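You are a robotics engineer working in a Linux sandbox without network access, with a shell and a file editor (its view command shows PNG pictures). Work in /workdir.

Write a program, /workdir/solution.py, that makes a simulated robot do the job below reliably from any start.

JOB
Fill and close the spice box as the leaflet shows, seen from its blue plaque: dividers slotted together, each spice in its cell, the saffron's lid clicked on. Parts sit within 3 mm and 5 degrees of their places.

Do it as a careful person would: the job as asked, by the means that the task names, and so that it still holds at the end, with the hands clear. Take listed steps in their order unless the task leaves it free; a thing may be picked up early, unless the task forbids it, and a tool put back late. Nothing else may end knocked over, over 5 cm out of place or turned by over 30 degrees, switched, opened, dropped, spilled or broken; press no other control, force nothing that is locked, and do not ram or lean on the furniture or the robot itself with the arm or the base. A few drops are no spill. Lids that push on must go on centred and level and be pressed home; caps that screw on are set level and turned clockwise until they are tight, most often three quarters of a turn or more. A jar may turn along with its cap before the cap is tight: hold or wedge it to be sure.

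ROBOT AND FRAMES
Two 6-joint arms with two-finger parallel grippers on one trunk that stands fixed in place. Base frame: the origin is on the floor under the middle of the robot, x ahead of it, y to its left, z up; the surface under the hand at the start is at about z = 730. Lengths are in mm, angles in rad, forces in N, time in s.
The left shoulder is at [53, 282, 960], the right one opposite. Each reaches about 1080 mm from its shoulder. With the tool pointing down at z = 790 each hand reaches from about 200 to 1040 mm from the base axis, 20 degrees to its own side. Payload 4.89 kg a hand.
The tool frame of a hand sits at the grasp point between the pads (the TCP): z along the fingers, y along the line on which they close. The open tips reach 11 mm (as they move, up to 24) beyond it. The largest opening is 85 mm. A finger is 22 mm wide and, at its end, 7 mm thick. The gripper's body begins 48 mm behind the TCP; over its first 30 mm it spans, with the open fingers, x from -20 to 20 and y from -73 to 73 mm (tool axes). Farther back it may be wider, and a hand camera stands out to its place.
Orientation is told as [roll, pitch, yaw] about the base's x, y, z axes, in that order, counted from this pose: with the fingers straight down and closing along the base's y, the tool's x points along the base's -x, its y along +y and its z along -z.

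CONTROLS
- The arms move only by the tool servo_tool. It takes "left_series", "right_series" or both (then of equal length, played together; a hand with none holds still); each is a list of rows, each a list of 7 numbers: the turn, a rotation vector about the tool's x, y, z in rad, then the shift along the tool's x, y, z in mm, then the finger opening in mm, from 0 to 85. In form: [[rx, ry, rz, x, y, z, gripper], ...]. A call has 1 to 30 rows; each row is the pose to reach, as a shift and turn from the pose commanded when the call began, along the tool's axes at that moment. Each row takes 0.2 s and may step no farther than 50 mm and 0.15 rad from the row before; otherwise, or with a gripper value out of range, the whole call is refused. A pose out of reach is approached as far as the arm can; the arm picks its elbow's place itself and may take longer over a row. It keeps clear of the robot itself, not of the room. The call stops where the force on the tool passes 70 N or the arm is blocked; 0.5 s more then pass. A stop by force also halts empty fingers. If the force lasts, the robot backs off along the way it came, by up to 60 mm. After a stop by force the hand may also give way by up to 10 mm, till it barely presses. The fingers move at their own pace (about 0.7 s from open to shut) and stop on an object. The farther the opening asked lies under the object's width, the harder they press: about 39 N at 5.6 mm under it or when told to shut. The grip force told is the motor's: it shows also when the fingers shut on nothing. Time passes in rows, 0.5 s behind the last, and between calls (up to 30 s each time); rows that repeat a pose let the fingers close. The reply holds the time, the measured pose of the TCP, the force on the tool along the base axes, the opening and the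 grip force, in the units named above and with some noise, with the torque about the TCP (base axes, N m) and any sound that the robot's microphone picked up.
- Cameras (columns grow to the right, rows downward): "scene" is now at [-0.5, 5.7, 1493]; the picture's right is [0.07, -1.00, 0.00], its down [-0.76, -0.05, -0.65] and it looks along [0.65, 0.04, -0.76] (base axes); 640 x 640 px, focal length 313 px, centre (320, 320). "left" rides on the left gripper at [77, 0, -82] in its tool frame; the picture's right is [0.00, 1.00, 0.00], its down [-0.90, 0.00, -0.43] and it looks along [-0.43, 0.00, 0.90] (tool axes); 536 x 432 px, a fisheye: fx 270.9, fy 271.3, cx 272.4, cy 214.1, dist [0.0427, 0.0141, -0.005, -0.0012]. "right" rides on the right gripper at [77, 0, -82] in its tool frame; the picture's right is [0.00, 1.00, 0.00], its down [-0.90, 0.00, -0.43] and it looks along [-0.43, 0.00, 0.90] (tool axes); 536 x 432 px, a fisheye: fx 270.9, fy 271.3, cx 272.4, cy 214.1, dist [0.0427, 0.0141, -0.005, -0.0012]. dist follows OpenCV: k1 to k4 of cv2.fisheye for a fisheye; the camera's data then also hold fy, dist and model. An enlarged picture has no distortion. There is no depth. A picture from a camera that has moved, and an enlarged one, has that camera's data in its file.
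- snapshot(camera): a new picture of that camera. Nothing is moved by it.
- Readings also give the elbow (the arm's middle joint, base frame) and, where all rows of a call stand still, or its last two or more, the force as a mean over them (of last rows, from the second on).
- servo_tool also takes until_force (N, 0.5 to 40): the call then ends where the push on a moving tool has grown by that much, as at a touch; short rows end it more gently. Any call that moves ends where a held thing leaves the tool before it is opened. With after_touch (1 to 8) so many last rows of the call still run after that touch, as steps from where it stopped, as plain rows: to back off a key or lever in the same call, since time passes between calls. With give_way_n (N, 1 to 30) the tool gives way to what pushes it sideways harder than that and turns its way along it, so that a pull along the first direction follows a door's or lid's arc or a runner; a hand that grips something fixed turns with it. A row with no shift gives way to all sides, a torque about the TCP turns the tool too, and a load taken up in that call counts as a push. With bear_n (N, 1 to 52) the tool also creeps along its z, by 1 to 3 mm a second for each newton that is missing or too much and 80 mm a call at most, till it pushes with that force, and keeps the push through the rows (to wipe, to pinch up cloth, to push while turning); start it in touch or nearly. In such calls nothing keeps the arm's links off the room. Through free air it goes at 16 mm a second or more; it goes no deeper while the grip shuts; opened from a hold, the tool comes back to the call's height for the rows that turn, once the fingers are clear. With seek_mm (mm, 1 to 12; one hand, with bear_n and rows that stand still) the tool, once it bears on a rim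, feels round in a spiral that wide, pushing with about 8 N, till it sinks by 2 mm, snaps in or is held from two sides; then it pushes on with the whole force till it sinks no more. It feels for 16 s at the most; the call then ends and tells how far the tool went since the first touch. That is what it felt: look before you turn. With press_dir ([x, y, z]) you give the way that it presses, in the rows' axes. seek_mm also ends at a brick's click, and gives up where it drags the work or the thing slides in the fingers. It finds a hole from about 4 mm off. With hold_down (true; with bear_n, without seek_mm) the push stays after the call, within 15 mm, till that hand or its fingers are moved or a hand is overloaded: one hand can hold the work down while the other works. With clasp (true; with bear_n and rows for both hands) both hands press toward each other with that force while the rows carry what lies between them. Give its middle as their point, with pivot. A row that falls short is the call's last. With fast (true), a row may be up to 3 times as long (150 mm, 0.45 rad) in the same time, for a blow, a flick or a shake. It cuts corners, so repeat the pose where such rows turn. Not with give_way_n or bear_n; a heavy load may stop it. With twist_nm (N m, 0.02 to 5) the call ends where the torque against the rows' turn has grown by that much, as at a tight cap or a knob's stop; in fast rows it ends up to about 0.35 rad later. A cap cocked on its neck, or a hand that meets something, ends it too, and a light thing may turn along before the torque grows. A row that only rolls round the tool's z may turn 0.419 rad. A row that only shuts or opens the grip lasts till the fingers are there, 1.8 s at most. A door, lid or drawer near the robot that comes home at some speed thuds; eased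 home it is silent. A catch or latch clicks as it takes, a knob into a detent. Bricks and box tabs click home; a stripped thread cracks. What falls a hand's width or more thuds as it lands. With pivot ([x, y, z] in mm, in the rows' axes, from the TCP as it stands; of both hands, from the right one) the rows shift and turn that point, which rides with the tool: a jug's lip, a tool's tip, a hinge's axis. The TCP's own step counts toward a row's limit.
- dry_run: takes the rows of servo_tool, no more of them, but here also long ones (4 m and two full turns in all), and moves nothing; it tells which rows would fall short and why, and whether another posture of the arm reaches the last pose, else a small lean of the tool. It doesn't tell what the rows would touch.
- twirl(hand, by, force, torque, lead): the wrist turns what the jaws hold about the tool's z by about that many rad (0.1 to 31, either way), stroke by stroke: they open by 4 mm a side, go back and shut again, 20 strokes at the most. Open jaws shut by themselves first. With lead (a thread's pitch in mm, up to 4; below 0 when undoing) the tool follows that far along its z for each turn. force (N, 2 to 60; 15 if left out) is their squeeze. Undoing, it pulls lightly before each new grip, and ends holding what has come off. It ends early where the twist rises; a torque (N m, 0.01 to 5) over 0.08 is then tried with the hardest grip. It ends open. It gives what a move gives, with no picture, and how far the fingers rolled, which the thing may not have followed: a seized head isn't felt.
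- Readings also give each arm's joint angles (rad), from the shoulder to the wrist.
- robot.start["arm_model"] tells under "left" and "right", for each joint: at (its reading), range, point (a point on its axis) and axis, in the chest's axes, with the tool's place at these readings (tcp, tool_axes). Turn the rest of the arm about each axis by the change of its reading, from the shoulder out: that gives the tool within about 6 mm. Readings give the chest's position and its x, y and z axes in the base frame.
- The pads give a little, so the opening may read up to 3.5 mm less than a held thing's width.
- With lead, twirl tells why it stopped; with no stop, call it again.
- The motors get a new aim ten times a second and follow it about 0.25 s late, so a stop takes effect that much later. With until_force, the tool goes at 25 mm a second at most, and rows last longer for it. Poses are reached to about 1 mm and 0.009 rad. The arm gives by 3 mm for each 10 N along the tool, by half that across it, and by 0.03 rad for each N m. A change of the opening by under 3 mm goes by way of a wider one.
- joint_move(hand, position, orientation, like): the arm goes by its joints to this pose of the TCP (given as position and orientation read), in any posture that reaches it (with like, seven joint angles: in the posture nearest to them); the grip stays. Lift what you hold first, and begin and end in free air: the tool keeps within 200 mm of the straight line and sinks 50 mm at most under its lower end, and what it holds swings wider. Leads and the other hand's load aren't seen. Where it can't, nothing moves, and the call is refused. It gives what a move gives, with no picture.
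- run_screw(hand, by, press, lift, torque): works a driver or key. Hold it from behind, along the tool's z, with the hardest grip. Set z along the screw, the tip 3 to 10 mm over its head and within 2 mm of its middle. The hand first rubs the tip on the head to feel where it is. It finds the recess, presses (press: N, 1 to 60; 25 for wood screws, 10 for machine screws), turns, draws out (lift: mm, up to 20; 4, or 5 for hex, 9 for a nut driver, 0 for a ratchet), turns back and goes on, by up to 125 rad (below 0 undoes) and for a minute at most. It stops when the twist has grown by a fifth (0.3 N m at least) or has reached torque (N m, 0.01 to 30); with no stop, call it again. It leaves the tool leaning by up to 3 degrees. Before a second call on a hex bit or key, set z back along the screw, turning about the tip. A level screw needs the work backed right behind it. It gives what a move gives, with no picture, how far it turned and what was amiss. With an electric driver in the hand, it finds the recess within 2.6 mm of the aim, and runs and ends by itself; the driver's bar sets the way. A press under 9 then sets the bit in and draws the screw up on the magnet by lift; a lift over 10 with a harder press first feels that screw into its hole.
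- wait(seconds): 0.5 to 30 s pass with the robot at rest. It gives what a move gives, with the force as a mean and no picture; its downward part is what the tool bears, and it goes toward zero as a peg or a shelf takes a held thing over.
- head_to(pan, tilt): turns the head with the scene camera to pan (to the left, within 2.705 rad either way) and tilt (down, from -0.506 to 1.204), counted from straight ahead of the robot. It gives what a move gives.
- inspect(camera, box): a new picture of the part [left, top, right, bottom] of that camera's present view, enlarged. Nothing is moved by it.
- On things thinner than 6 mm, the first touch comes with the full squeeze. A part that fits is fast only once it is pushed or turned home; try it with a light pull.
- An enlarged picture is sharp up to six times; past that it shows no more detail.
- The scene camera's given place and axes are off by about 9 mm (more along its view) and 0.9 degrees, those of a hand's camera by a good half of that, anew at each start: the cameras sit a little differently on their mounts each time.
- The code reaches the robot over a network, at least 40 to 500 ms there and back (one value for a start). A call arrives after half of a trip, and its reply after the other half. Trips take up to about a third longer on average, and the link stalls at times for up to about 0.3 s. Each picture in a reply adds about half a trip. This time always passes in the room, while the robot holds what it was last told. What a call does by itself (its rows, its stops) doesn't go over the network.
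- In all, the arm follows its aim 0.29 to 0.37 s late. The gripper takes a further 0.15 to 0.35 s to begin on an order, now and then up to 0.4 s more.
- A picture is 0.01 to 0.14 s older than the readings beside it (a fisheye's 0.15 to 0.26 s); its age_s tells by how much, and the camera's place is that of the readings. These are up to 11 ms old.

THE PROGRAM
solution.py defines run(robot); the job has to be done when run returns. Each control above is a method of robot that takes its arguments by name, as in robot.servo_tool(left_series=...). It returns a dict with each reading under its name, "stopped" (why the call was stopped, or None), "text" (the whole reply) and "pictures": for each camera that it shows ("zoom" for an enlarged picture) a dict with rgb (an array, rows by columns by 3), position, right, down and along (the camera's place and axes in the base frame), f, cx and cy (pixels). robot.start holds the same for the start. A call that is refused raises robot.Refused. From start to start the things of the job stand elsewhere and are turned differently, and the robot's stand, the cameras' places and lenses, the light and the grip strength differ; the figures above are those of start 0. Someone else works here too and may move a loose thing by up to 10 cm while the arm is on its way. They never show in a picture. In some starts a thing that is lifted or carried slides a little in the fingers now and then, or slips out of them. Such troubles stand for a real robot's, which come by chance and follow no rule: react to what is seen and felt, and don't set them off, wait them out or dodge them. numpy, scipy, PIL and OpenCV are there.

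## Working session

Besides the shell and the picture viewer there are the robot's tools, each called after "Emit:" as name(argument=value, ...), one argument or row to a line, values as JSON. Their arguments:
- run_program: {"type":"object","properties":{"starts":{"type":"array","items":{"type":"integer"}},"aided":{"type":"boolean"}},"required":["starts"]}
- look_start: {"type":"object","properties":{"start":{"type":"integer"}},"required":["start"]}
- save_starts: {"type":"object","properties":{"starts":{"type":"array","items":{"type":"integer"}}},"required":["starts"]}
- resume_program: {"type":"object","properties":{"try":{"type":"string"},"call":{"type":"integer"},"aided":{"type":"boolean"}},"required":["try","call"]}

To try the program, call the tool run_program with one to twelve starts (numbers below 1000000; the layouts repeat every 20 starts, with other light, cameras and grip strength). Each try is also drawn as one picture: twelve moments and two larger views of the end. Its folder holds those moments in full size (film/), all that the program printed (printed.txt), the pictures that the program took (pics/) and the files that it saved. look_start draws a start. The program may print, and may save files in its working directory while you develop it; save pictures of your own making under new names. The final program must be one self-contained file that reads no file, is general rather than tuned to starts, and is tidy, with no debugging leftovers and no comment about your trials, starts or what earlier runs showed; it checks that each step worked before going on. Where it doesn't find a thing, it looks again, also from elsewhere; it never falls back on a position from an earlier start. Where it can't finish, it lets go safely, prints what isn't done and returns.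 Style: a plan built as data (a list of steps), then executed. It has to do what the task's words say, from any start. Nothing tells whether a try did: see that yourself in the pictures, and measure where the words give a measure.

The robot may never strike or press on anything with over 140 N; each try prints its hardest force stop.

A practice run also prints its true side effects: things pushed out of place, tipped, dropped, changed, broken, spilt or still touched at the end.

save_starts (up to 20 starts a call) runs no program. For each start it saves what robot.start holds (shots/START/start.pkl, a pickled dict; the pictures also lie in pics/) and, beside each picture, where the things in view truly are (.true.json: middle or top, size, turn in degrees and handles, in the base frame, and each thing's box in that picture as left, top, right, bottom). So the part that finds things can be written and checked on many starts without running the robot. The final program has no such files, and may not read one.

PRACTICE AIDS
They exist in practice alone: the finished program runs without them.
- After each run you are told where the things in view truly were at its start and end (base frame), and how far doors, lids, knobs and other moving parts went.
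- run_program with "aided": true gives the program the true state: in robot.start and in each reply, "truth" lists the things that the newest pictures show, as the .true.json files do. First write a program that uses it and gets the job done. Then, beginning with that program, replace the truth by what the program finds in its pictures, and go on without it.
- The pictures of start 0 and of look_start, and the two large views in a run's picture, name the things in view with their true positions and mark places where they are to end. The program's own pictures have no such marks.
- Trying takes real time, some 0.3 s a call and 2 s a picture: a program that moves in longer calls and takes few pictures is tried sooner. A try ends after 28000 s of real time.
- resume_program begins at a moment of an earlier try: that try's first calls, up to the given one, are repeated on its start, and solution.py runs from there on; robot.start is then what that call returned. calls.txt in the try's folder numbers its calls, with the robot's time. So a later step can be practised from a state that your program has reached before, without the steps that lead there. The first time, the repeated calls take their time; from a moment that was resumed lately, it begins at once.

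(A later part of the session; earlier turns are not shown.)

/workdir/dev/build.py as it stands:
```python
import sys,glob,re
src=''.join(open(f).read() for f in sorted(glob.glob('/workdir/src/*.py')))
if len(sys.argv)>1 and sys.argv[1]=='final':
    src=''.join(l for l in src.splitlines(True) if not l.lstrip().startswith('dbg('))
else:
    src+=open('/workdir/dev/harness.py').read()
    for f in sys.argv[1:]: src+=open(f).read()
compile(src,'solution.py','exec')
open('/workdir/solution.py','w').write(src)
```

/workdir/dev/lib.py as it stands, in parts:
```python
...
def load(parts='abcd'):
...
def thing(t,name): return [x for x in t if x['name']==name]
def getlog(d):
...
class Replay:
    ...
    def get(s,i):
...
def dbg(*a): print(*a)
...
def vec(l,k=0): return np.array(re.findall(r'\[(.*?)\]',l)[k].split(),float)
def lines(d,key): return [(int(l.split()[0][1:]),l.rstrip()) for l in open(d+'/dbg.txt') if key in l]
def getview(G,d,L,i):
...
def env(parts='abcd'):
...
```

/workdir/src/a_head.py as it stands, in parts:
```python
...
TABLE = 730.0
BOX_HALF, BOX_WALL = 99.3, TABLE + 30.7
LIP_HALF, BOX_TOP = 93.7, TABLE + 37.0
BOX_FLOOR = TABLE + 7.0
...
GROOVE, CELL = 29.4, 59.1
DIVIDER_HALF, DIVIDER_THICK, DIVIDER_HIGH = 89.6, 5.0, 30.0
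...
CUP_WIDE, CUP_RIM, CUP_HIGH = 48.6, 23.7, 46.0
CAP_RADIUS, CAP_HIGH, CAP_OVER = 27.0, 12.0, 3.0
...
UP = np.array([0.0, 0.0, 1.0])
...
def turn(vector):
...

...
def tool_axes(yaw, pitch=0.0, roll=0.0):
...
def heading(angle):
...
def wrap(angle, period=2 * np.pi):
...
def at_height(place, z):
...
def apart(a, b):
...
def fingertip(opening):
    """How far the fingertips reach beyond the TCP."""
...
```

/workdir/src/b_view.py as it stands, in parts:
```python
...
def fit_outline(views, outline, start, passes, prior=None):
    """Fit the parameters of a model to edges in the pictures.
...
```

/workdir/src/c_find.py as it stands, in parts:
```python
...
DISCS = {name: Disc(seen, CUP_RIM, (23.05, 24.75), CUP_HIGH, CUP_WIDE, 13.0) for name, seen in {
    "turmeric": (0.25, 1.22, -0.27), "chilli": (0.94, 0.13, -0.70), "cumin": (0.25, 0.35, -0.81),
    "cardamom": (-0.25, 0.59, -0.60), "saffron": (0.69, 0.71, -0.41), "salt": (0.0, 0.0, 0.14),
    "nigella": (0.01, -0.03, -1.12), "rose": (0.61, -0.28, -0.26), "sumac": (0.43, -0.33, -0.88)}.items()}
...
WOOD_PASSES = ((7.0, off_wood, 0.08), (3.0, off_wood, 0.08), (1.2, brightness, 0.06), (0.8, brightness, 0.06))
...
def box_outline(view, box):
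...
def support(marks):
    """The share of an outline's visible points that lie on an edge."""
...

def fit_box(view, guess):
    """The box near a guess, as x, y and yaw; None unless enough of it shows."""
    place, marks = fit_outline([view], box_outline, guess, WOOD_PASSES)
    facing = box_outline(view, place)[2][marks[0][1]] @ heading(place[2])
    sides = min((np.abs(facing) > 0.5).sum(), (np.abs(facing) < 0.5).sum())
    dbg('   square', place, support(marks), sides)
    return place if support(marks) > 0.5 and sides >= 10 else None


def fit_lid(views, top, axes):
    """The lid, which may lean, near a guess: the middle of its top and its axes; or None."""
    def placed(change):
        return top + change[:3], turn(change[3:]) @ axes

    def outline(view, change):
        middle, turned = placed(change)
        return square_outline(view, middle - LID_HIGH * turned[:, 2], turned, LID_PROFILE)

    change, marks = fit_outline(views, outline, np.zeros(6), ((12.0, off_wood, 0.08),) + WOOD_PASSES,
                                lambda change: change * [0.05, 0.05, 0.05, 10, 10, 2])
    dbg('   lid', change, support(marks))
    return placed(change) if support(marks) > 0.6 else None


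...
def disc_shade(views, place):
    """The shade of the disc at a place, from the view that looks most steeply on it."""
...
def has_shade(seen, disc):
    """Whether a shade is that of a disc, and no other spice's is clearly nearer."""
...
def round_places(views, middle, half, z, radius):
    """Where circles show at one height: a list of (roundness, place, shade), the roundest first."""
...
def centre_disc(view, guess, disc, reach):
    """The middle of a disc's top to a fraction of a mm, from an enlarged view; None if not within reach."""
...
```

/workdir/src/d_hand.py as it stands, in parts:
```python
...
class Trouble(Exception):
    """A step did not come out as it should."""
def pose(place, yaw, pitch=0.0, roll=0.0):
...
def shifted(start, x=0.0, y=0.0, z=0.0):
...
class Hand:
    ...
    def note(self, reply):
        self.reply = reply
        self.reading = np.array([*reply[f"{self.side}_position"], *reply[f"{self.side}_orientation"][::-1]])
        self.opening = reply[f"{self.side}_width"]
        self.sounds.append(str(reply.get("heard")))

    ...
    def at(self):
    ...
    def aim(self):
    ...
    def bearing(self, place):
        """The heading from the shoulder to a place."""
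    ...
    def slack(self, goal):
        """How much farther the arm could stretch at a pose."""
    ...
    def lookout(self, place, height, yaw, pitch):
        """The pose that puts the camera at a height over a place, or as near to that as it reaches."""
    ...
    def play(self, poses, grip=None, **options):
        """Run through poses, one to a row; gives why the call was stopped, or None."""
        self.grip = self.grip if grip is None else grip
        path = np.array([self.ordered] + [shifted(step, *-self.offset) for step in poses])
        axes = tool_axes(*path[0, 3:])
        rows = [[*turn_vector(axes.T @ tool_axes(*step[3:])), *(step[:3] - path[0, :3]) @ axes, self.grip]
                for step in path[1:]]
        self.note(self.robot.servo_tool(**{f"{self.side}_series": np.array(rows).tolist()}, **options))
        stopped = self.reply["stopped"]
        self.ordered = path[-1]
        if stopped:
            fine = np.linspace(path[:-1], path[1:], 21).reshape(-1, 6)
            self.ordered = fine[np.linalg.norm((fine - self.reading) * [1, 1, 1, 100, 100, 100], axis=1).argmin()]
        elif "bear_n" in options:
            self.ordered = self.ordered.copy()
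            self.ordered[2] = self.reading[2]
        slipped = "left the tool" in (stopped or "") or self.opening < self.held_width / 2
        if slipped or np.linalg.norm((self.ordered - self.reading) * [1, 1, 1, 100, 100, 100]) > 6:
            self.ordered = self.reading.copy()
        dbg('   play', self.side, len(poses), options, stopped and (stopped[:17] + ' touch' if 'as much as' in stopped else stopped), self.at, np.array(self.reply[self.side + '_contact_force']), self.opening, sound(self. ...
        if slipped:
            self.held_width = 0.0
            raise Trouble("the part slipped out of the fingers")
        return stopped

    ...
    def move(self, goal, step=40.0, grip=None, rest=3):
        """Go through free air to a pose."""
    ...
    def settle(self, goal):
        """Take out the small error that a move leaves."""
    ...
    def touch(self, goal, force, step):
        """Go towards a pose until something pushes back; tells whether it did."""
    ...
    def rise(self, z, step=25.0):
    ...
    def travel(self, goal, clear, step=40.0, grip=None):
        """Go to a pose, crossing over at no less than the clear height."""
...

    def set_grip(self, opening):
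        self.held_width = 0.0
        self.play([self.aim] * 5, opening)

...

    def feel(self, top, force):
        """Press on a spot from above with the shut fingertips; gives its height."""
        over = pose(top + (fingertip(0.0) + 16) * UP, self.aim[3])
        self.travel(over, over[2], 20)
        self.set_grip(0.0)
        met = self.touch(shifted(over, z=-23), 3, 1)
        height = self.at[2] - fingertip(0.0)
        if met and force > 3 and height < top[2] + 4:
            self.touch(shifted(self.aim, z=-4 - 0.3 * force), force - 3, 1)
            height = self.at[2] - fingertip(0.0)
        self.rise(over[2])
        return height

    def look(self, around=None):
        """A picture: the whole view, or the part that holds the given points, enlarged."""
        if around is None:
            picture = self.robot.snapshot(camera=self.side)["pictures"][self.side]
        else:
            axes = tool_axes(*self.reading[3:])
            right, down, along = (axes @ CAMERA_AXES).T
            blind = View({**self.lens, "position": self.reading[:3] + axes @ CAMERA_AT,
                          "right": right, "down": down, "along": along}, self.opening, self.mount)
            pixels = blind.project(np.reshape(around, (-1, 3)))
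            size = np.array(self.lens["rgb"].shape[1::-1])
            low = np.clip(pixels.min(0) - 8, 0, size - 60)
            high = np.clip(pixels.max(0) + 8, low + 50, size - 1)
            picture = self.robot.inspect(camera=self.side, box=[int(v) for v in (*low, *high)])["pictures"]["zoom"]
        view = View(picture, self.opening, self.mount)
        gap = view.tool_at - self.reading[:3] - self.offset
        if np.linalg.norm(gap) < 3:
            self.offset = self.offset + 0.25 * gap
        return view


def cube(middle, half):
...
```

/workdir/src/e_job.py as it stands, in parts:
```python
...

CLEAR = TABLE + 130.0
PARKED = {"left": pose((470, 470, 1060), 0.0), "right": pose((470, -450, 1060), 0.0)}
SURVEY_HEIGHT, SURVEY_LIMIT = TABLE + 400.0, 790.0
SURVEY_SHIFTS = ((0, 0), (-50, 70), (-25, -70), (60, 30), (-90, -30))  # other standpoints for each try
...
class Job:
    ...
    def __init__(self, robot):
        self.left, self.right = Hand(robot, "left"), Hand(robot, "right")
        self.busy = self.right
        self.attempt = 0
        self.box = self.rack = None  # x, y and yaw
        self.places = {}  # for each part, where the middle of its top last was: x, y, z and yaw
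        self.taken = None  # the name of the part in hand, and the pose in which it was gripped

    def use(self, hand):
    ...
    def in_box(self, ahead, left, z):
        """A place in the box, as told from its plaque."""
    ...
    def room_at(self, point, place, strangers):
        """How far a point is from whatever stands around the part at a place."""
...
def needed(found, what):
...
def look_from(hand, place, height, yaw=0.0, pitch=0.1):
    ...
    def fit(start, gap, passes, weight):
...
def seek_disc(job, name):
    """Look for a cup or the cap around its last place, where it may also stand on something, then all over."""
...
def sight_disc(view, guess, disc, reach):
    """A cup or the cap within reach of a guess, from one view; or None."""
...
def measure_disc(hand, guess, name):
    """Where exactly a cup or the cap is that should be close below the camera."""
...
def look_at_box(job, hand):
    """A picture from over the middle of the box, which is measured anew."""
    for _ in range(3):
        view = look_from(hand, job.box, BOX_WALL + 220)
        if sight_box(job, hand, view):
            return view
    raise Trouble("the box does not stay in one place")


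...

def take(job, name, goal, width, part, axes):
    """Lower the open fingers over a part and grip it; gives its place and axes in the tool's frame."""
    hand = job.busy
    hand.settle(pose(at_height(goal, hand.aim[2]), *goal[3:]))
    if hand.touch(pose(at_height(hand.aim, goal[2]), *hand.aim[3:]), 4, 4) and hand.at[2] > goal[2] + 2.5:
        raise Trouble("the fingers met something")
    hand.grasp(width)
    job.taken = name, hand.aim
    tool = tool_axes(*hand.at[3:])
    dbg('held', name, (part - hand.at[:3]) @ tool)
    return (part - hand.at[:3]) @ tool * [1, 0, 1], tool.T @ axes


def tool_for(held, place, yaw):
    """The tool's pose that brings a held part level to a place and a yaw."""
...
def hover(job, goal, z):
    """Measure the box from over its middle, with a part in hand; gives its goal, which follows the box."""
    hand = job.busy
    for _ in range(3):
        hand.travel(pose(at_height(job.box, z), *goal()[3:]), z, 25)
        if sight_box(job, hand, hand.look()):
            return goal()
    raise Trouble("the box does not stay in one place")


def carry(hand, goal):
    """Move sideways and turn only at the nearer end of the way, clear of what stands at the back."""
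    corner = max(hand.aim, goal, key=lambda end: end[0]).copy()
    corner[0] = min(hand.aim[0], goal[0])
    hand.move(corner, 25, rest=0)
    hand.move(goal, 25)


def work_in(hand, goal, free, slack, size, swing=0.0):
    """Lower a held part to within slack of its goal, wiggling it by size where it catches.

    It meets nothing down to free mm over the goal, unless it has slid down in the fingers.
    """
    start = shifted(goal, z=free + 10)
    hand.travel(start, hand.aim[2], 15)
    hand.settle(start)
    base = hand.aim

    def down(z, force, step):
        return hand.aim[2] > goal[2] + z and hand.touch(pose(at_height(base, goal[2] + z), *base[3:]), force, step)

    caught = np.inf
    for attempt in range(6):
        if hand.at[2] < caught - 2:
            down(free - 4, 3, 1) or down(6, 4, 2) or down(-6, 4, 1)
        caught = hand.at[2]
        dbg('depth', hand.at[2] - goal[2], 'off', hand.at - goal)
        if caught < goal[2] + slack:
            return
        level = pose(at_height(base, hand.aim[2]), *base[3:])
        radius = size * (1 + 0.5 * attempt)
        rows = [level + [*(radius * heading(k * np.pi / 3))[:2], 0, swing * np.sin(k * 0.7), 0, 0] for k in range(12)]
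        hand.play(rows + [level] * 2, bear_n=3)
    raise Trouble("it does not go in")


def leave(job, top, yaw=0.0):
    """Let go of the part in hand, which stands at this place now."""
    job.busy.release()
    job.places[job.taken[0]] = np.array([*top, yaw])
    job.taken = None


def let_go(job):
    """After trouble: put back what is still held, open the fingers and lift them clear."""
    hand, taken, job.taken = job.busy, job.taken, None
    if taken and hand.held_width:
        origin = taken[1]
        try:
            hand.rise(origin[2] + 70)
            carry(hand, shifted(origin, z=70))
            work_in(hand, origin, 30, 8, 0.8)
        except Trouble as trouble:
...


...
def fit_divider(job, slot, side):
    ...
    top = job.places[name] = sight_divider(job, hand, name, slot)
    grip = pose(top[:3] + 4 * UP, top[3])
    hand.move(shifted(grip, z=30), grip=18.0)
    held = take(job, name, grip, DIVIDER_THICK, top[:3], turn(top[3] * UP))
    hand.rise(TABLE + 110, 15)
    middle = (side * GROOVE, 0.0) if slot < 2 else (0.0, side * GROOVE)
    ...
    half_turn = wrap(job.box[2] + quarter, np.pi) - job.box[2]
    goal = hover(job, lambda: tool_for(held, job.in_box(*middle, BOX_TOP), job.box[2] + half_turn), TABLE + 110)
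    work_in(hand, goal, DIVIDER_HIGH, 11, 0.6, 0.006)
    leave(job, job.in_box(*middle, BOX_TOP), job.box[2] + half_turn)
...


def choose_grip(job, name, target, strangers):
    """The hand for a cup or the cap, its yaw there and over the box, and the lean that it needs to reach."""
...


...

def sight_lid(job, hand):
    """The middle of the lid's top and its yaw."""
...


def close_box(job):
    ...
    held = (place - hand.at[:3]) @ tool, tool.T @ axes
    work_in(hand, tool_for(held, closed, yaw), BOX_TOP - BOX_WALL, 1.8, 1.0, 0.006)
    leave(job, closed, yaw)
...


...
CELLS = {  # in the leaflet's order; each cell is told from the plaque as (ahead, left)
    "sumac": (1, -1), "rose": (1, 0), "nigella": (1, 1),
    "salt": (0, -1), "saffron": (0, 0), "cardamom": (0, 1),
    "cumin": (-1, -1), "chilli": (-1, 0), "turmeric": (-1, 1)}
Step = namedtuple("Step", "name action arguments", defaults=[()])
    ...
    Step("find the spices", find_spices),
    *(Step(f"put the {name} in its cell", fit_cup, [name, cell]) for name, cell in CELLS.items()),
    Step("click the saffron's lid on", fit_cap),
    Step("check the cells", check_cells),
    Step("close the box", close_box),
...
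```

View /workdir/tmp/m.png

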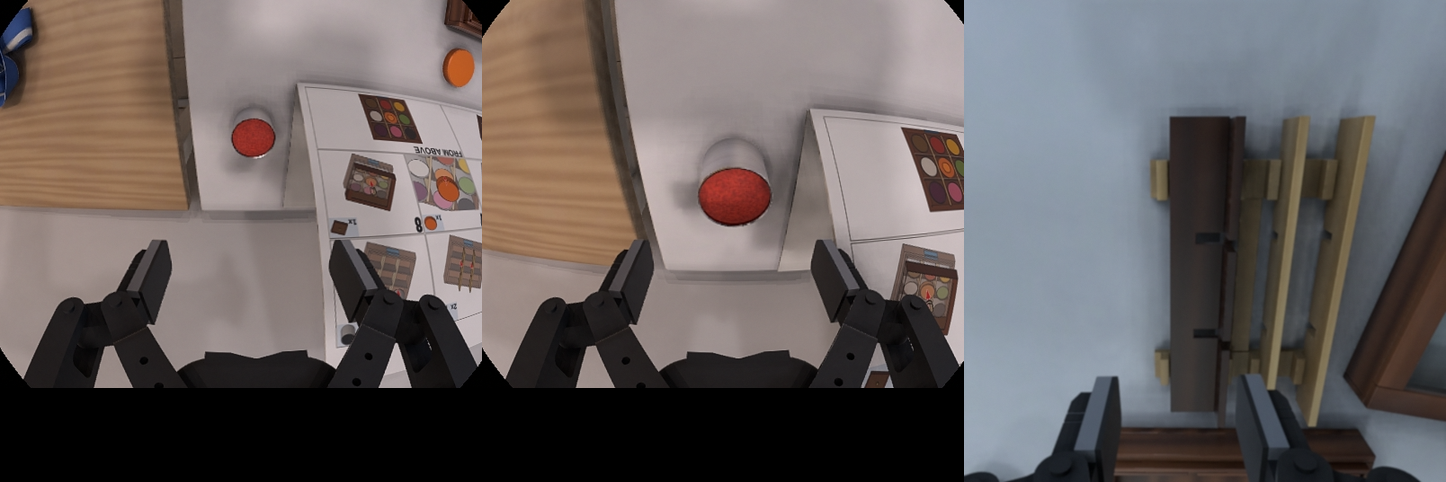

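```bash
cd /workdir && python3 - <<'E'
p='src/c_find.py';s=open(p).read()
a=s.index('def fit_box');b=s.index('def fit_lid')
s=s[:a]+'''def fit_box(view, guess):
    """The box near a guess, as x, y and yaw; None unless enough of it shows, lengthwise and across."""
    place, marks = max((fit_outline([view], box_outline, guess, passes)
                        for passes in (WOOD_PASSES, ((3.0, brightness, 0.06),) + WOOD_PASSES[2:])),
                       key=lambda fit: support(fit[1]))
    facing = box_outline(view, place)[2][marks[0][1]] @ heading(place[2])
    sides = min((np.abs(facing) > 0.5).sum(), (np.abs(facing) < 0.5).sum())
    dbg('   square', place, support(marks), sides)
    return place if support(marks) > 0.5 and sides >= 12 else None


'''+s[b:]
open(p,'w').write(s)

p='src/d_hand.py';s=open(p).read()
s=s.replace('''        self.sounds.append(''','''        self.torque = reply[f"{self.side}_wrist_torque"] @ tool_axes(*self.reading[3:])
        self.sounds.append(''')
s=s.replace("np.array(self.reply[self.side + '_contact_force']), self.opening","round(self.reply[self.side + '_contact_force'][2], 1), round(self.torque[1], 2), self.opening")
s=s.replace('''    def set_grip(self''','''    def approach(self, goal, grip=None):
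        """Go straight to a pose, feeling the way over the last stretch; tells whether it got there."""
        way = goal - self.aim
        share = 1.0 - 130.0 / max(np.linalg.norm(way[:3]), 1.0)
        if share > 0.1 or np.abs(way[3:]).max() > 0.2 or grip not in (None, self.grip):
            self.move(pose(self.aim[:3] + max(share, 0.0) * way[:3], *goal[3:]), grip=grip, rest=0)
        if self.touch(goal, 4, 5):
            return False
        self.play([goal] * 2)
        return True

    def set_grip(self''')
a=s.index('    def feel(');b=s.index('    def look(')
s=s[:a]+'''    def feel(self, top, force):
        """Press on a spot from above with the shut fingertips; gives its height."""
        over = pose(top + (fingertip(0.0) + 16) * UP, self.aim[3])
        self.travel(over, over[2], 20)
        self.set_grip(0.0)
        met = self.touch(shifted(over, z=-23), 3, 1)
        if met and self.at[2] < over[2] - 11:
            self.touch(shifted(self.aim, z=-4 - 0.3 * force), force - 3, 1)
        height = self.at[2] - fingertip(0.0)
        self.rise(over[2])
        return height

'''+s[b:]
open(p,'w').write(s)

p='src/e_job.py';s=open(p).read()
s=s.replace('''        self.taken = None  # the name''','''        self.barred = []  # grips that met something on the way down, as poses
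        self.taken = None  # the name''')
s=s.replace('''        view = look_from(hand, job.box, BOX_WALL + 220)''','''        view = look_from(hand, job.box, BOX_WALL + 250, 0.0, 0.15)''')
s=s.replace('''and hand.at[2] > goal[2] + 2.5:
        raise Trouble("the fingers met something")''','''and hand.at[2] > goal[2] + 2.5:
        raise met_something(job, goal)''')
s=s.replace('''def take(job''','''def met_something(job, grip):
    job.barred.append(grip)
    return Trouble("the hand met something on its way down")


def take(job''')
s=s.replace('''        hand.travel(pose(at_height(job.box, z), *goal()[3:]), z, 25)
''','''        carry(hand, pose(at_height(job.box, z), *goal()[3:]))
''')
s=s.replace('''    corner = max(hand.aim, goal, key=lambda end: end[0]).copy()
    corner[0] = min(hand.aim[0], goal[0])
    hand.move(corner, 25, rest=0)
    hand.move(goal, 25)''','''    hand.rise(goal[2])
    near, far = sorted((hand.aim, goal), key=lambda end: end[0])
    if far[0] > max(BACK, near[0] + 30):
        hand.move(pose((near[0], far[1], hand.aim[2]), *far[3:]), 25, rest=0)
    hand.move(goal, 25)''')
s=s.replace("CLEAR = TABLE + 130.0\n","CLEAR = TABLE + 130.0\nBACK = 700.0  # the leaflets stand beyond this x\n")
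a=s.index('def work_in');b=s.index('def leave')
s=s[:a]+'''def work_in(hand, goal, fit):
    """Lower a held part into its place, and wiggle it where it catches."""
    start = shifted(goal, z=fit.depth + 10)
    hand.travel(start, hand.aim[2], 15)
    hand.settle(start)
    base = hand.aim

    def down(z, force, step):
        return hand.aim[2] > goal[2] + z and hand.touch(pose(at_height(base, goal[2] + z), *base[3:]), force, step)

    def hangs():
        """Whether one end of the part rests on something."""
        return abs(hand.torque[1]) > fit.torque

    caught = np.inf
    for attempt in range(7):
        if hand.at[2] < caught - 2 and not (attempt and hangs()):
            down(fit.depth - 4, fit.force, 1) or hangs() or down(6, 4, 2) or down(-6, 4, 1)
        caught = hand.at[2]
        dbg('depth', hand.at[2] - goal[2], 'off', hand.at - goal)
        if caught < goal[2] + fit.slack:
            return
        level = pose(at_height(base, hand.aim[2]), *base[3:])
        radius = fit.wiggle * (1 + 0.4 * attempt)
        hand.play([level + [*(radius * heading(k * np.pi / 3))[:2], 0, fit.swing * np.sin(k * 0.7), 0, 0]
                   for k in range(12)] + [level] * 2, bear_n=fit.force)
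    raise Trouble("it does not go in")


'''+s[b:]
s=s.replace('''def met_something(''','''# How a part goes into its place.  depth: how far it goes in; slack: how far short it may seem to stop,
# having slid in the fingers; force and torque: what tells that it has caught; wiggle and swing: the remedy.
Fit = namedtuple("Fit", "depth slack force torque wiggle swing")
DIVIDER_FIT = Fit(DIVIDER_HIGH, 11.0, 1.0, 0.065, 0.7, 0.006)
CUP_FIT = Fit(CUP_HIGH, 12.0, 3.0, np.inf, 1.5, 0.0)
CAP_FIT = Fit(CAP_HIGH - CAP_OVER, 6.8, 3.0, np.inf, 1.0, 0.0)
LID_FIT = Fit(BOX_TOP - BOX_WALL, 1.8, 2.0, np.inf, 1.0, 0.006)
PUT_BACK = Fit(30.0, 8.0, 2.0, np.inf, 0.8, 0.0)


def met_something(''')
s=s.replace("work_in(hand, origin, 30, 8, 0.8)","work_in(hand, origin, PUT_BACK)")
s=s.replace("            hand.rise(origin[2] + 70)\n","")
s=s.replace("work_in(hand, goal, DIVIDER_HIGH, 11, 0.6, 0.006)","work_in(hand, goal, DIVIDER_FIT)")
s=s.replace("grip = pose(top[:3] + 4 * UP, top[3])\n    hand.move(shifted(grip, z=30), grip=18.0)","grip = pose(top[:3] + UP, top[3])\n    hand.move(shifted(grip, z=33), grip=18.0)")
s=s.replace("hand.rise(TABLE + 110, 15)","hand.rise(TABLE + 105, 15)").replace("job.box[2] + half_turn), TABLE + 110)","job.box[2] + half_turn), TABLE + 105)")
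s=s.replace("work_in(hand, tool_for(held, closed, yaw), BOX_TOP - BOX_WALL, 1.8, 1.0, 0.006)","work_in(hand, tool_for(held, closed, yaw), LID_FIT)")
a=s.index('def choose_grip');b=s.index('def sight_lid')
s=s[:a]+'''def between_cells(job, hand):
    """The yaws that put a hand's fingers in the corners of a cell."""
    yaws = wrap(job.box[2] + np.pi / 4 + np.arange(4) * np.pi / 2)
    return [yaw for yaw in yaws if abs(yaw - hand.bearing(job.box)) < 1.7]


def choose_grip(job, name, target, strangers):
    """The hand for a cup or the cap, its yaw there and over the box, and the lean that it needs to reach."""
    place, options = job.places[name][:3], []
    spread = 45 if place[2] > BOX_TOP else 62
    barred = [grip[3] for grip in job.barred if apart(grip, place) < 100]
    for yaw in np.arange(-1.6, 1.61, 0.1):
        fingers = place + np.outer([-spread, -30, 30, spread], heading(yaw + np.pi / 2))
        merit = min([job.room_at(finger, place, strangers) for finger in fingers] + [24]) - 3 * abs(yaw)
        if barred:
            camera_outward = np.sin(yaw) * (job.box[1] - place[1]) > 0
            merit += 15 * camera_outward + sum(50 * min(abs(yaw - other), 1.0) for other in barred)
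        for hand in (job.left, job.right):
            for lean in np.arange(0.0, -0.51, -0.1):
                ends = [end for end in between_cells(job, hand) if all(
                    hand.slack(pose(at_height(spot, CLEAR), end, lean)) > 15 for spot in (target, job.box))]
                if ends and hand.slack(pose(at_height(place, CLEAR), yaw, lean)) > 15:
                    end = min(ends, key=lambda end: abs(end - yaw))
                    options.append((merit + 60 * lean + 3 * (hand is job.busy), hand, yaw, end, lean))
                    break
    if not options:
        raise Trouble(f"the {name} is out of reach")
    return max(options, key=lambda option: option[0])[1:]


def grip_disc(job, name, yaw, lean):
    """Grip a cup or the cap where it has just been measured; gives how it is held."""
    disc, top = DISCS[name], job.places[name][:3]
    grip = pose(top - disc.depth * UP - fingertip(disc.wide) * tool_axes(yaw, lean)[:, 2], yaw, lean)
    if not job.busy.approach(shifted(grip, z=disc.depth + 8), disc.wide + 12):
        raise met_something(job, grip)
    return take(job, name, grip, disc.wide, top, turn(yaw * UP))


def pick_disc(job, name, target):
    """Find, grip and lift a cup or the cap; gives how it is held, and its yaw for the box."""
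    disc = DISCS[name]

    def come_to(goal):
        job.use(hand).rise(min(goal[2], CLEAR))
        if not hand.approach(goal, 85.0):
            raise met_something(job, pose(guess, yaw))

    for again in range(3):
        guess = (seek_disc(job, name) if again or name not in job.places else job.places[name])[:3]
        hand, yaw, _, lean = choose_grip(job, name, target, [])
        come_to(hand.lookout(guess - 60 * heading(yaw), TABLE + 290, yaw, lean))
        view = hand.look()
        top = sight_disc(view, guess, disc, 9)
        if top is not None:
            break
    else:
        raise Trouble(f"the {name} is not to be seen")
    around = round_places([view], top, 100, TABLE + CUP_HIGH, CUP_RIM)
    hand, yaw, end, lean = choose_grip(job, name, target, [place for score, place, _ in around if score > 0.5])
    dbg('pick', name, top, hand.side, yaw, end, lean)
    come_to(pose(at_height(top, max(top[2], TABLE + CUP_HIGH) + 54), yaw, lean))
    job.places[name][:3] = measure_disc(hand, top, name)
    held = grip_disc(job, name, yaw, lean)
    hand.rise(max(CLEAR - CUP_HIGH + disc.high, hand.aim[2] + 45), 15)
    return held, end - job.box[2]


def cell_top(job, name):
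    """Where the middle of a cup's top, or of the cap's, belongs."""
    ahead, left = CELLS.get(name, CELLS["saffron"])
    return job.in_box(ahead * CELL, left * CELL, BOX_FLOOR + CUP_HIGH + CAP_OVER * (name == "cap"))


def set_down(job, goal, top):
    """Shift a part that stands in its cell, still held, exactly to its goal, and let go of it."""
    hand = job.busy
    hand.settle(pose(at_height(goal, hand.at[2] + 1.5), *goal[3:]))
    hand.touch(shifted(hand.aim, z=-4), 2, 1)
    leave(job, top)
    hand.rise(CLEAR - 40)


def fit_cup(job, name):
    held, yaw = pick_disc(job, name, cell_top(job, name))
    hand = job.busy
    goal = hover(job, lambda: tool_for(held, cell_top(job, name), wrap(job.box[2] + yaw)), CLEAR)
    work_in(hand, goal, CUP_FIT)
    set_down(job, goal, cell_top(job, name))
    hand.move(pose(at_height(goal, CLEAR), *goal[3:]), grip=85.0)
    job.places[name][:3] = measure_disc(hand, cell_top(job, name), name)
    dbg('CHECK cup', job.places[name][:3] - cell_top(job, name))


def fit_cap(job):
    held, yaw = pick_disc(job, "cap", cell_top(job, "cap"))
    hand = job.busy
    goal = hover(job, lambda: tool_for(held, cell_top(job, "cap"), wrap(job.box[2] + yaw)), CLEAR - 20)
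    hand.move(hand.lookout(job.box - 15 * heading(goal[3]), CLEAR + 80, *goal[3:5]), 25)
    top = measure_disc(hand, cell_top(job, "saffron"), "saffron") + CAP_OVER * UP
    job.left.sounds, job.right.sounds = [], []
    work_in(hand, tool_for(held, top, goal[3]), CAP_FIT)
    hand.touch(shifted(hand.aim, z=-10), 15, 1)
    leave(job, top)
    hand.rise(CLEAR - 40)
    if hand.slack(pose(at_height(top, CLEAR), goal[3])) < 15:
        hand = job.use(job.left)
    hand.travel(pose(at_height(top, CLEAR - 20), wrap(goal[3], np.pi)), CLEAR - 20, grip=85.0)
    top = job.places["cap"][:3] = measure_disc(hand, top, "cap")
    height = hand.feel(top, 20)
    clicked = any("snap" in sound for sound in job.left.sounds + job.right.sounds)
    dbg('CHECK cap', height - top[2], clicked, top - cell_top(job, 'cap'))
    if abs(height - top[2]) > (4.0 if clicked else 1.8):
        raise Trouble("it has not clicked on")


def centre_cups(job):
    """See that each cup stands in the middle of its cell, and shift those that do not."""
    for allowed in (1.8, 2.0, 2.3, 2.7):
        hand, astray = job.use(job.left), []
        view = look_at_box(job, hand)
        for name in ["cap" if name == "saffron" else name for name in CELLS]:
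            goal, disc = cell_top(job, name), DISCS[name]
            top = centre_disc(hand.look(cube(goal, [35, 35, 0])), goal, disc, 7)
            dbg('CHECK cell', name, None if top is None else top - goal, top is not None and has_shade(disc_shade([view], top), disc))
            if top is None or apart(top, goal) > allowed:
                astray.append((name, top))
        if not astray:
            return
        for name, top in astray:
            if top is None and name != "cap":
                fit_cup(job, name)
                break
            job.places[name][:3] = needed(top, "the cap")
            yaw = min(between_cells(job, hand), key=abs)
            hand.travel(pose(at_height(top, CLEAR - 25), yaw), CLEAR - 25)
            held = grip_disc(job, name, yaw, 0.0)
            set_down(job, tool_for(held, cell_top(job, name), yaw), cell_top(job, name))
    raise Trouble("not all cups stand in the middle of their cells")


'''+s[b:]
s=s.replace('fit_cup, [name, cell]) for name, cell in CELLS.items())','fit_cup, [name]) for name in CELLS)')
s=s.replace('Step("check the cells", check_cells)','Step("centre the cups", centre_cups)')
open(p,'w').write(s)
E
python3 dev/build.py; python3 - <<'E'
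import sys;sys.path.insert(0,'/workdir/dev')
from lib import *
G=env('abcde');globals().update(G)
# all box fits of the last batch again, with the new fit
E=[]
for d in sorted(glob.glob('runs/015_*')):
    L=getlog(d);prev=None
    for i,l in lines(d,' square ['):
        if L[i][0]!='snapshot': continue
        v=getview(G,d,L,i);b=thing(L[i][2]['truth'],'spice box')[0];old=vec(l)
        p=fit_box(v,np.array([b['centre'][0]+1.5,b['centre'][1]-1.5,old[2]+.01]))
        if p is None or apart(p,old)>0.5: print(d,i,p,l[-45:],b['centre'])
print(pickle.load(open('shots/0/start.pkl','rb'))['arm_model']['left']['range'])
E
```

```text
runs/015_start43 103 [573.39 -27.01  -0.03] 103    square [577.97 -27.12 -0.0327] 0.84 10 [574.0, -27.0, 748.0]
[[-2.96706, 2.96706], [-1.65806, 1.95477], [0.0, 0.0], [0.03491, 2.86234], [-1.15192, 4.76475], [-2.96706, 2.96706], [-3.05433, 3.05433]]
```

```bash
cd /workdir && wc -l src/*.py && cat src/a_head.py src/b_view.py
```

```text
   77 src/a_head.py
  191 src/b_view.py
  276 src/c_find.py
  205 src/d_hand.py
  573 src/e_job.py
 1322 total
"""Fill and close the masala box with two arms, guided by the hand cameras and by touch.

Lengths are in mm, angles in rad, forces in N.  The left hand fits the dividers and the
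box lid, the right hand the cups and the saffron's lid.  PLAN, at the end, lists the steps.
"""
from collections import namedtuple

import cv2
import numpy as np
from scipy.ndimage import gaussian_filter1d, map_coordinates, maximum_filter
from scipy.optimize import least_squares
from scipy.spatial.transform import Rotation

# ---------------------------------------------------------------- the parts

TABLE = 730.0
BOX_HALF, BOX_WALL = 99.3, TABLE + 30.7
LIP_HALF, BOX_TOP = 93.7, TABLE + 37.0
BOX_FLOOR = TABLE + 7.0
PLAQUE_HALF = 26.0
GROOVE, CELL = 29.4, 59.1
DIVIDER_HALF, DIVIDER_THICK, DIVIDER_HIGH = 89.6, 5.0, 30.0
RACK_TOP, RACK_PITCH = TABLE + 35.0, 30.0
CUP_WIDE, CUP_RIM, CUP_HIGH = 48.6, 23.7, 46.0
CAP_RADIUS, CAP_HIGH, CAP_OVER = 27.0, 12.0, 3.0
LID_HALF, LID_HIGH, KNOB_HIGH, KNOB_WIDE = 99.3, 38.8, 62.0, 26.5

# ---------------------------------------------------------------- geometry

UP = np.array([0.0, 0.0, 1.0])
TOOL_DOWN = np.diag([-1.0, 1.0, -1.0])
CAMERA_AT = np.array([77.0, 0.0, -82.0])
CAMERA_AXES = Rotation.from_matrix(
    np.array([[0, 1, 0], [-0.9022, 0, -0.4314], [-0.4314, 0, 0.9022]]).T).as_matrix()


def turn(vector):
    return Rotation.from_rotvec(vector).as_matrix()


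def turn_vector(matrix):
    return Rotation.from_matrix(matrix).as_rotvec()


def tool_axes(yaw, pitch=0.0, roll=0.0):
    return Rotation.from_euler("xyz", [roll, pitch, yaw]).as_matrix() @ TOOL_DOWN


def heading(angle):
    return np.array([np.cos(angle), np.sin(angle), 0.0])


def wrap(angle, period=2 * np.pi):
    return (angle + period / 2) % period - period / 2


def at_height(place, z):
    return np.array([place[0], place[1], z])


def apart(a, b):
    return float(np.hypot(a[0] - b[0], a[1] - b[1]))


def unit(vectors):
    return vectors / np.maximum(np.linalg.norm(vectors, axis=-1, keepdims=True), 1e-9)


def ramp(value, zero, one):
    return np.clip((value - zero) / (one - zero), 0.0, 1.0)


def fingertip(opening):
    """How far the fingertips reach beyond the TCP."""
    return float(np.interp(opening, [0, 25, 50, 62, 72, 85], [24.2, 23.8, 21.0, 18.6, 15.8, 11.0]))


# ---------------------------------------------------------------- pictures

class View:
    """A hand camera's picture with the poses of the tool and of the camera."""

    def __init__(self, picture, opening, mount):
        self.picture, self.opening = picture, opening
        self.rgb = picture["rgb"].astype(np.float32)
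        given = np.stack([picture["right"], picture["down"], picture["along"]], 1)
        self.given_axes = Rotation.from_matrix(given).as_matrix()
        self.tool_axes = self.given_axes @ CAMERA_AXES.T
        self.set_mount(mount)
        pixels = self.rgb[::4, ::4].reshape(-1, 3)
        light = pixels.min(1)
        self.white = np.median(pixels[light >= np.percentile(light, 75)], 0) + 1.0

    def set_mount(self, mount):
        """mount: the camera's shift and turn on the hand, then the table's offset in height."""
        given_at = np.asarray(self.picture["position"], float) - mount[6] * UP
        self.tool_at = given_at - self.tool_axes @ CAMERA_AT
        self.at = given_at + self.given_axes @ mount[:3]
        self.axes = self.given_axes @ turn(mount[3:6])

    def project(self, points):
        lens = self.picture
        ray = (points - self.at) @ self.axes
        if "dist" in lens:
            side = np.maximum(np.hypot(ray[..., 0], ray[..., 1]), 1e-9)
            angle = np.minimum(np.arctan2(side, ray[..., 2]), 1.5)
            scale = angle * np.polyval([*lens["dist"][::-1], 1.0], angle ** 2) / side
        else:
            scale = 1.0 / np.maximum(ray[..., 2], 1e-3)
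        focal = np.array([lens["f"], lens.get("fy", lens["f"])])
        return ray[..., :2] * scale[..., None] * focal + [lens["cx"], lens["cy"]]

    def sees(self, points, margin=2.0):
        """Which points lie in the picture and are not behind the gripper."""
        pixel = self.project(points)
        rows, columns = self.rgb.shape[:2]
        seen = ((pixel > 3) & (pixel < [columns - 4, rows - 4])).all(-1)
        if "dist" in self.picture:
            seen &= np.linalg.norm(pixel - [columns / 2, rows / 2], axis=-1) < 285
        eye = (self.at - self.tool_at) @ self.tool_axes
        ray = (points - self.at) @ self.tool_axes
        for x in (13.0, 0.0, -13.0):
            share = (x - eye[0]) / np.minimum(ray[..., 0], -1e-6)
            side = np.abs(eye[1] + share * ray[..., 1]) - self.opening / 2
            depth = eye[2] + share * ray[..., 2]
            back = fingertip(self.opening) - depth
            finger = (back > -margin) & (side > -margin) & ((side < 9 + margin + 0.6 * back) | (back > 30))
            seen &= ~((share < 1) & (finger | (depth < -40)))
        return seen

    def colours(self, points):
        pixel = self.project(points).astype(np.float32).reshape(-1, points.shape[-2], 2)
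        found = cv2.remap(self.rgb, pixel[..., 0], pixel[..., 1], cv2.INTER_LINEAR,
                          borderMode=cv2.BORDER_REPLICATE)
        return found.reshape(points.shape) / self.white


class Grid:
    """A level patch of points, onto which pictures are laid as seen from straight above."""

    def __init__(self, middle, half, z, step):
        half = np.broadcast_to(half, 2)
        xs, ys = (middle[k] + np.arange(-half[k], half[k] + step / 2, step) for k in (0, 1))
        self.points = np.stack([*np.meshgrid(xs, ys, indexing="ij"),
                                np.full((len(xs), len(ys)), z)], -1)
        self.step = step

    def blend(self, views, feature, margin=6.0):
        """The weighted mean of a feature over the views, and the sum of the weights."""
        total, weights = 0.0, 0.0
        for view in views:
            steep = -unit(self.points - view.at)[..., 2]
            weight = (view.sees(self.points, margin) * steep ** 6).astype(np.float32)
            value = feature(view.colours(self.points))
            total = total + value * (weight if value.ndim == 2 else weight[..., None])
            weights = weights + weight
        safe = np.maximum(weights, 1e-6)
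        return total / (safe if total.ndim == 2 else safe[..., None]), weights

    def kernel(self, reach, angle=0.0):
        """Coordinates along and across a heading, over a square that reaches so far."""
        steps = int(reach / self.step)
        x, y = np.mgrid[-steps:steps + 1, -steps:steps + 1] * self.step
        return x * np.cos(angle) + y * np.sin(angle), y * np.cos(angle) - x * np.sin(angle)

    def peaks(self, score, spacing, least, most):
        size = int(spacing / self.step) | 1
        found = np.argwhere((score == maximum_filter(score, size)) & (score > least))
        return sorted(map(tuple, found), key=lambda cell: -score[cell])[:most]


def average(image, mask):
    """The mean of an image under a mask laid on each of its cells."""
    kernel = mask.astype(np.float32) / np.abs(mask).sum()
    return cv2.filter2D(image.astype(np.float32), -1, kernel, borderType=cv2.BORDER_CONSTANT)


def brightness(colour):
    return colour.mean(-1)


def any_change(colour):
    """A feature of three parts, whose change counts whichever way it goes."""
    return np.sqrt(colour)


def warmth(colour):
    return (colour[..., 0] - colour[..., 2]) / (colour[..., 0] + colour[..., 2] + 0.1)


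def shade(colour):
    """Red against green, green against blue and brightness, each as a logarithm."""
    logs = np.log(colour + 0.05)
    return np.stack([logs[..., 0] - logs[..., 1], logs[..., 1] - logs[..., 2],
                     np.log(brightness(colour) + 0.05)], -1)


def red_wood(colour):
    red, yellow, light = np.moveaxis(shade(colour), -1, 0)
    return ramp(red, 0.06, 0.16) * ramp(red - yellow, -0.04, 0.04) * ramp(light, -0.1, -0.3)


def off_wood(colour):
    """Rises from wood to the table, whether that is lit or in shadow."""
    return np.clip(colour[..., 2], 0.3, 0.6) - np.clip(warmth(colour), 0.04, 0.2)


def blueness(colour):
    return ramp((colour[..., 2] - colour[..., 0]) / (colour[..., 2] + colour[..., 0] + 0.1), 0.12, 0.28)


def find_edges(view, points, along, outward, reach, feature, blur=0.7):
    """Seek the steepest rise of a feature across an outline, within reach (mm) of each point.

    Gives the pixels found, the outline's normals in the picture and the heights of the rises.
    """
    pixel = view.project(points)
    tangent = unit(view.project(points + along) - pixel)
    normal = tangent[:, ::-1] * [-1, 1]
    per_mm = ((view.project(points + outward) - pixel) * normal).sum(1)
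    normal *= np.sign(per_mm)[:, None]
    scale = np.median(view.picture["f"] / np.linalg.norm(points - view.at, axis=1))
    reach = max(reach * scale, 1.5)
    offsets = np.arange(-reach - 4 * blur, reach + 4 * blur, 0.25)
    spots = (pixel[:, None, None] + offsets[:, None, None] * normal[:, None, None]
             + np.array([-1.0, 0.0, 1.0])[:, None] * tangent[:, None, None])
    colour = np.stack([map_coordinates(view.rgb[..., k], [spots[..., 1], spots[..., 0]], order=1,
                                       mode="nearest") for k in range(3)], -1).mean(2) / view.white
    slope = gaussian_filter1d(feature(colour), 4 * blur, axis=1, order=1, mode="nearest") * 10 * blur
    if slope.ndim == 3:
        slope = np.linalg.norm(slope, axis=-1)
    best = np.where(np.abs(offsets) <= reach, slope, -np.inf).argmax(1)
    before, peak, after = (slope[np.arange(len(best)), best + k] for k in (-1, 0, 1))
    true_peak = (peak >= before) & (peak >= after)
    shift = offsets[best] + 0.125 * (before - after) / np.minimum(before - 2 * peak + after, -1e-9) * true_peak
    return pixel + shift[:, None] * normal, normal, peak * true_peak


def fit_outline(views, outline, start, passes, prior=None):
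    """Fit the parameters of a model to edges in the pictures.

    outline(view, parameters) gives points, their tangents and their outward normals (zero where a
    point is of no use); passes lists (reach, feature, least rise).  Gives the parameters and, for
    each view, which points were in sight and which of them lie on an edge.
    """
    values = np.array(start, float)
    for reach, feature, least in passes:
        found = []
        for view in views:
            points, along, outward = outline(view, values)
            pixel, normal, rise = find_edges(view, points, along, outward, reach, feature)
            seen = view.sees(points) & outward.any(1)
            found.append((pixel, normal, seen, seen & (rise > least)))

        def misses(trial):
            return [((view.project(outline(view, trial)[0]) - pixel) * normal).sum(1)
                    for view, (pixel, normal, _, _) in zip(views, found)]

        def residuals(trial):
            used = [miss[edge] for miss, (_, _, _, edge) in zip(misses(trial), found)]
            return np.concatenate(used + [0.01 * (trial - start), prior(trial) if prior else []])

        values = least_squares(residuals, values, loss="cauchy", f_scale=0.4 * max(reach, 1.0),
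                               x_scale="jac", max_nfev=25).x
    return values, [(seen, edge & (np.abs(miss) < 0.9))
                    for miss, (_, _, seen, edge) in zip(misses(values), found)]
```

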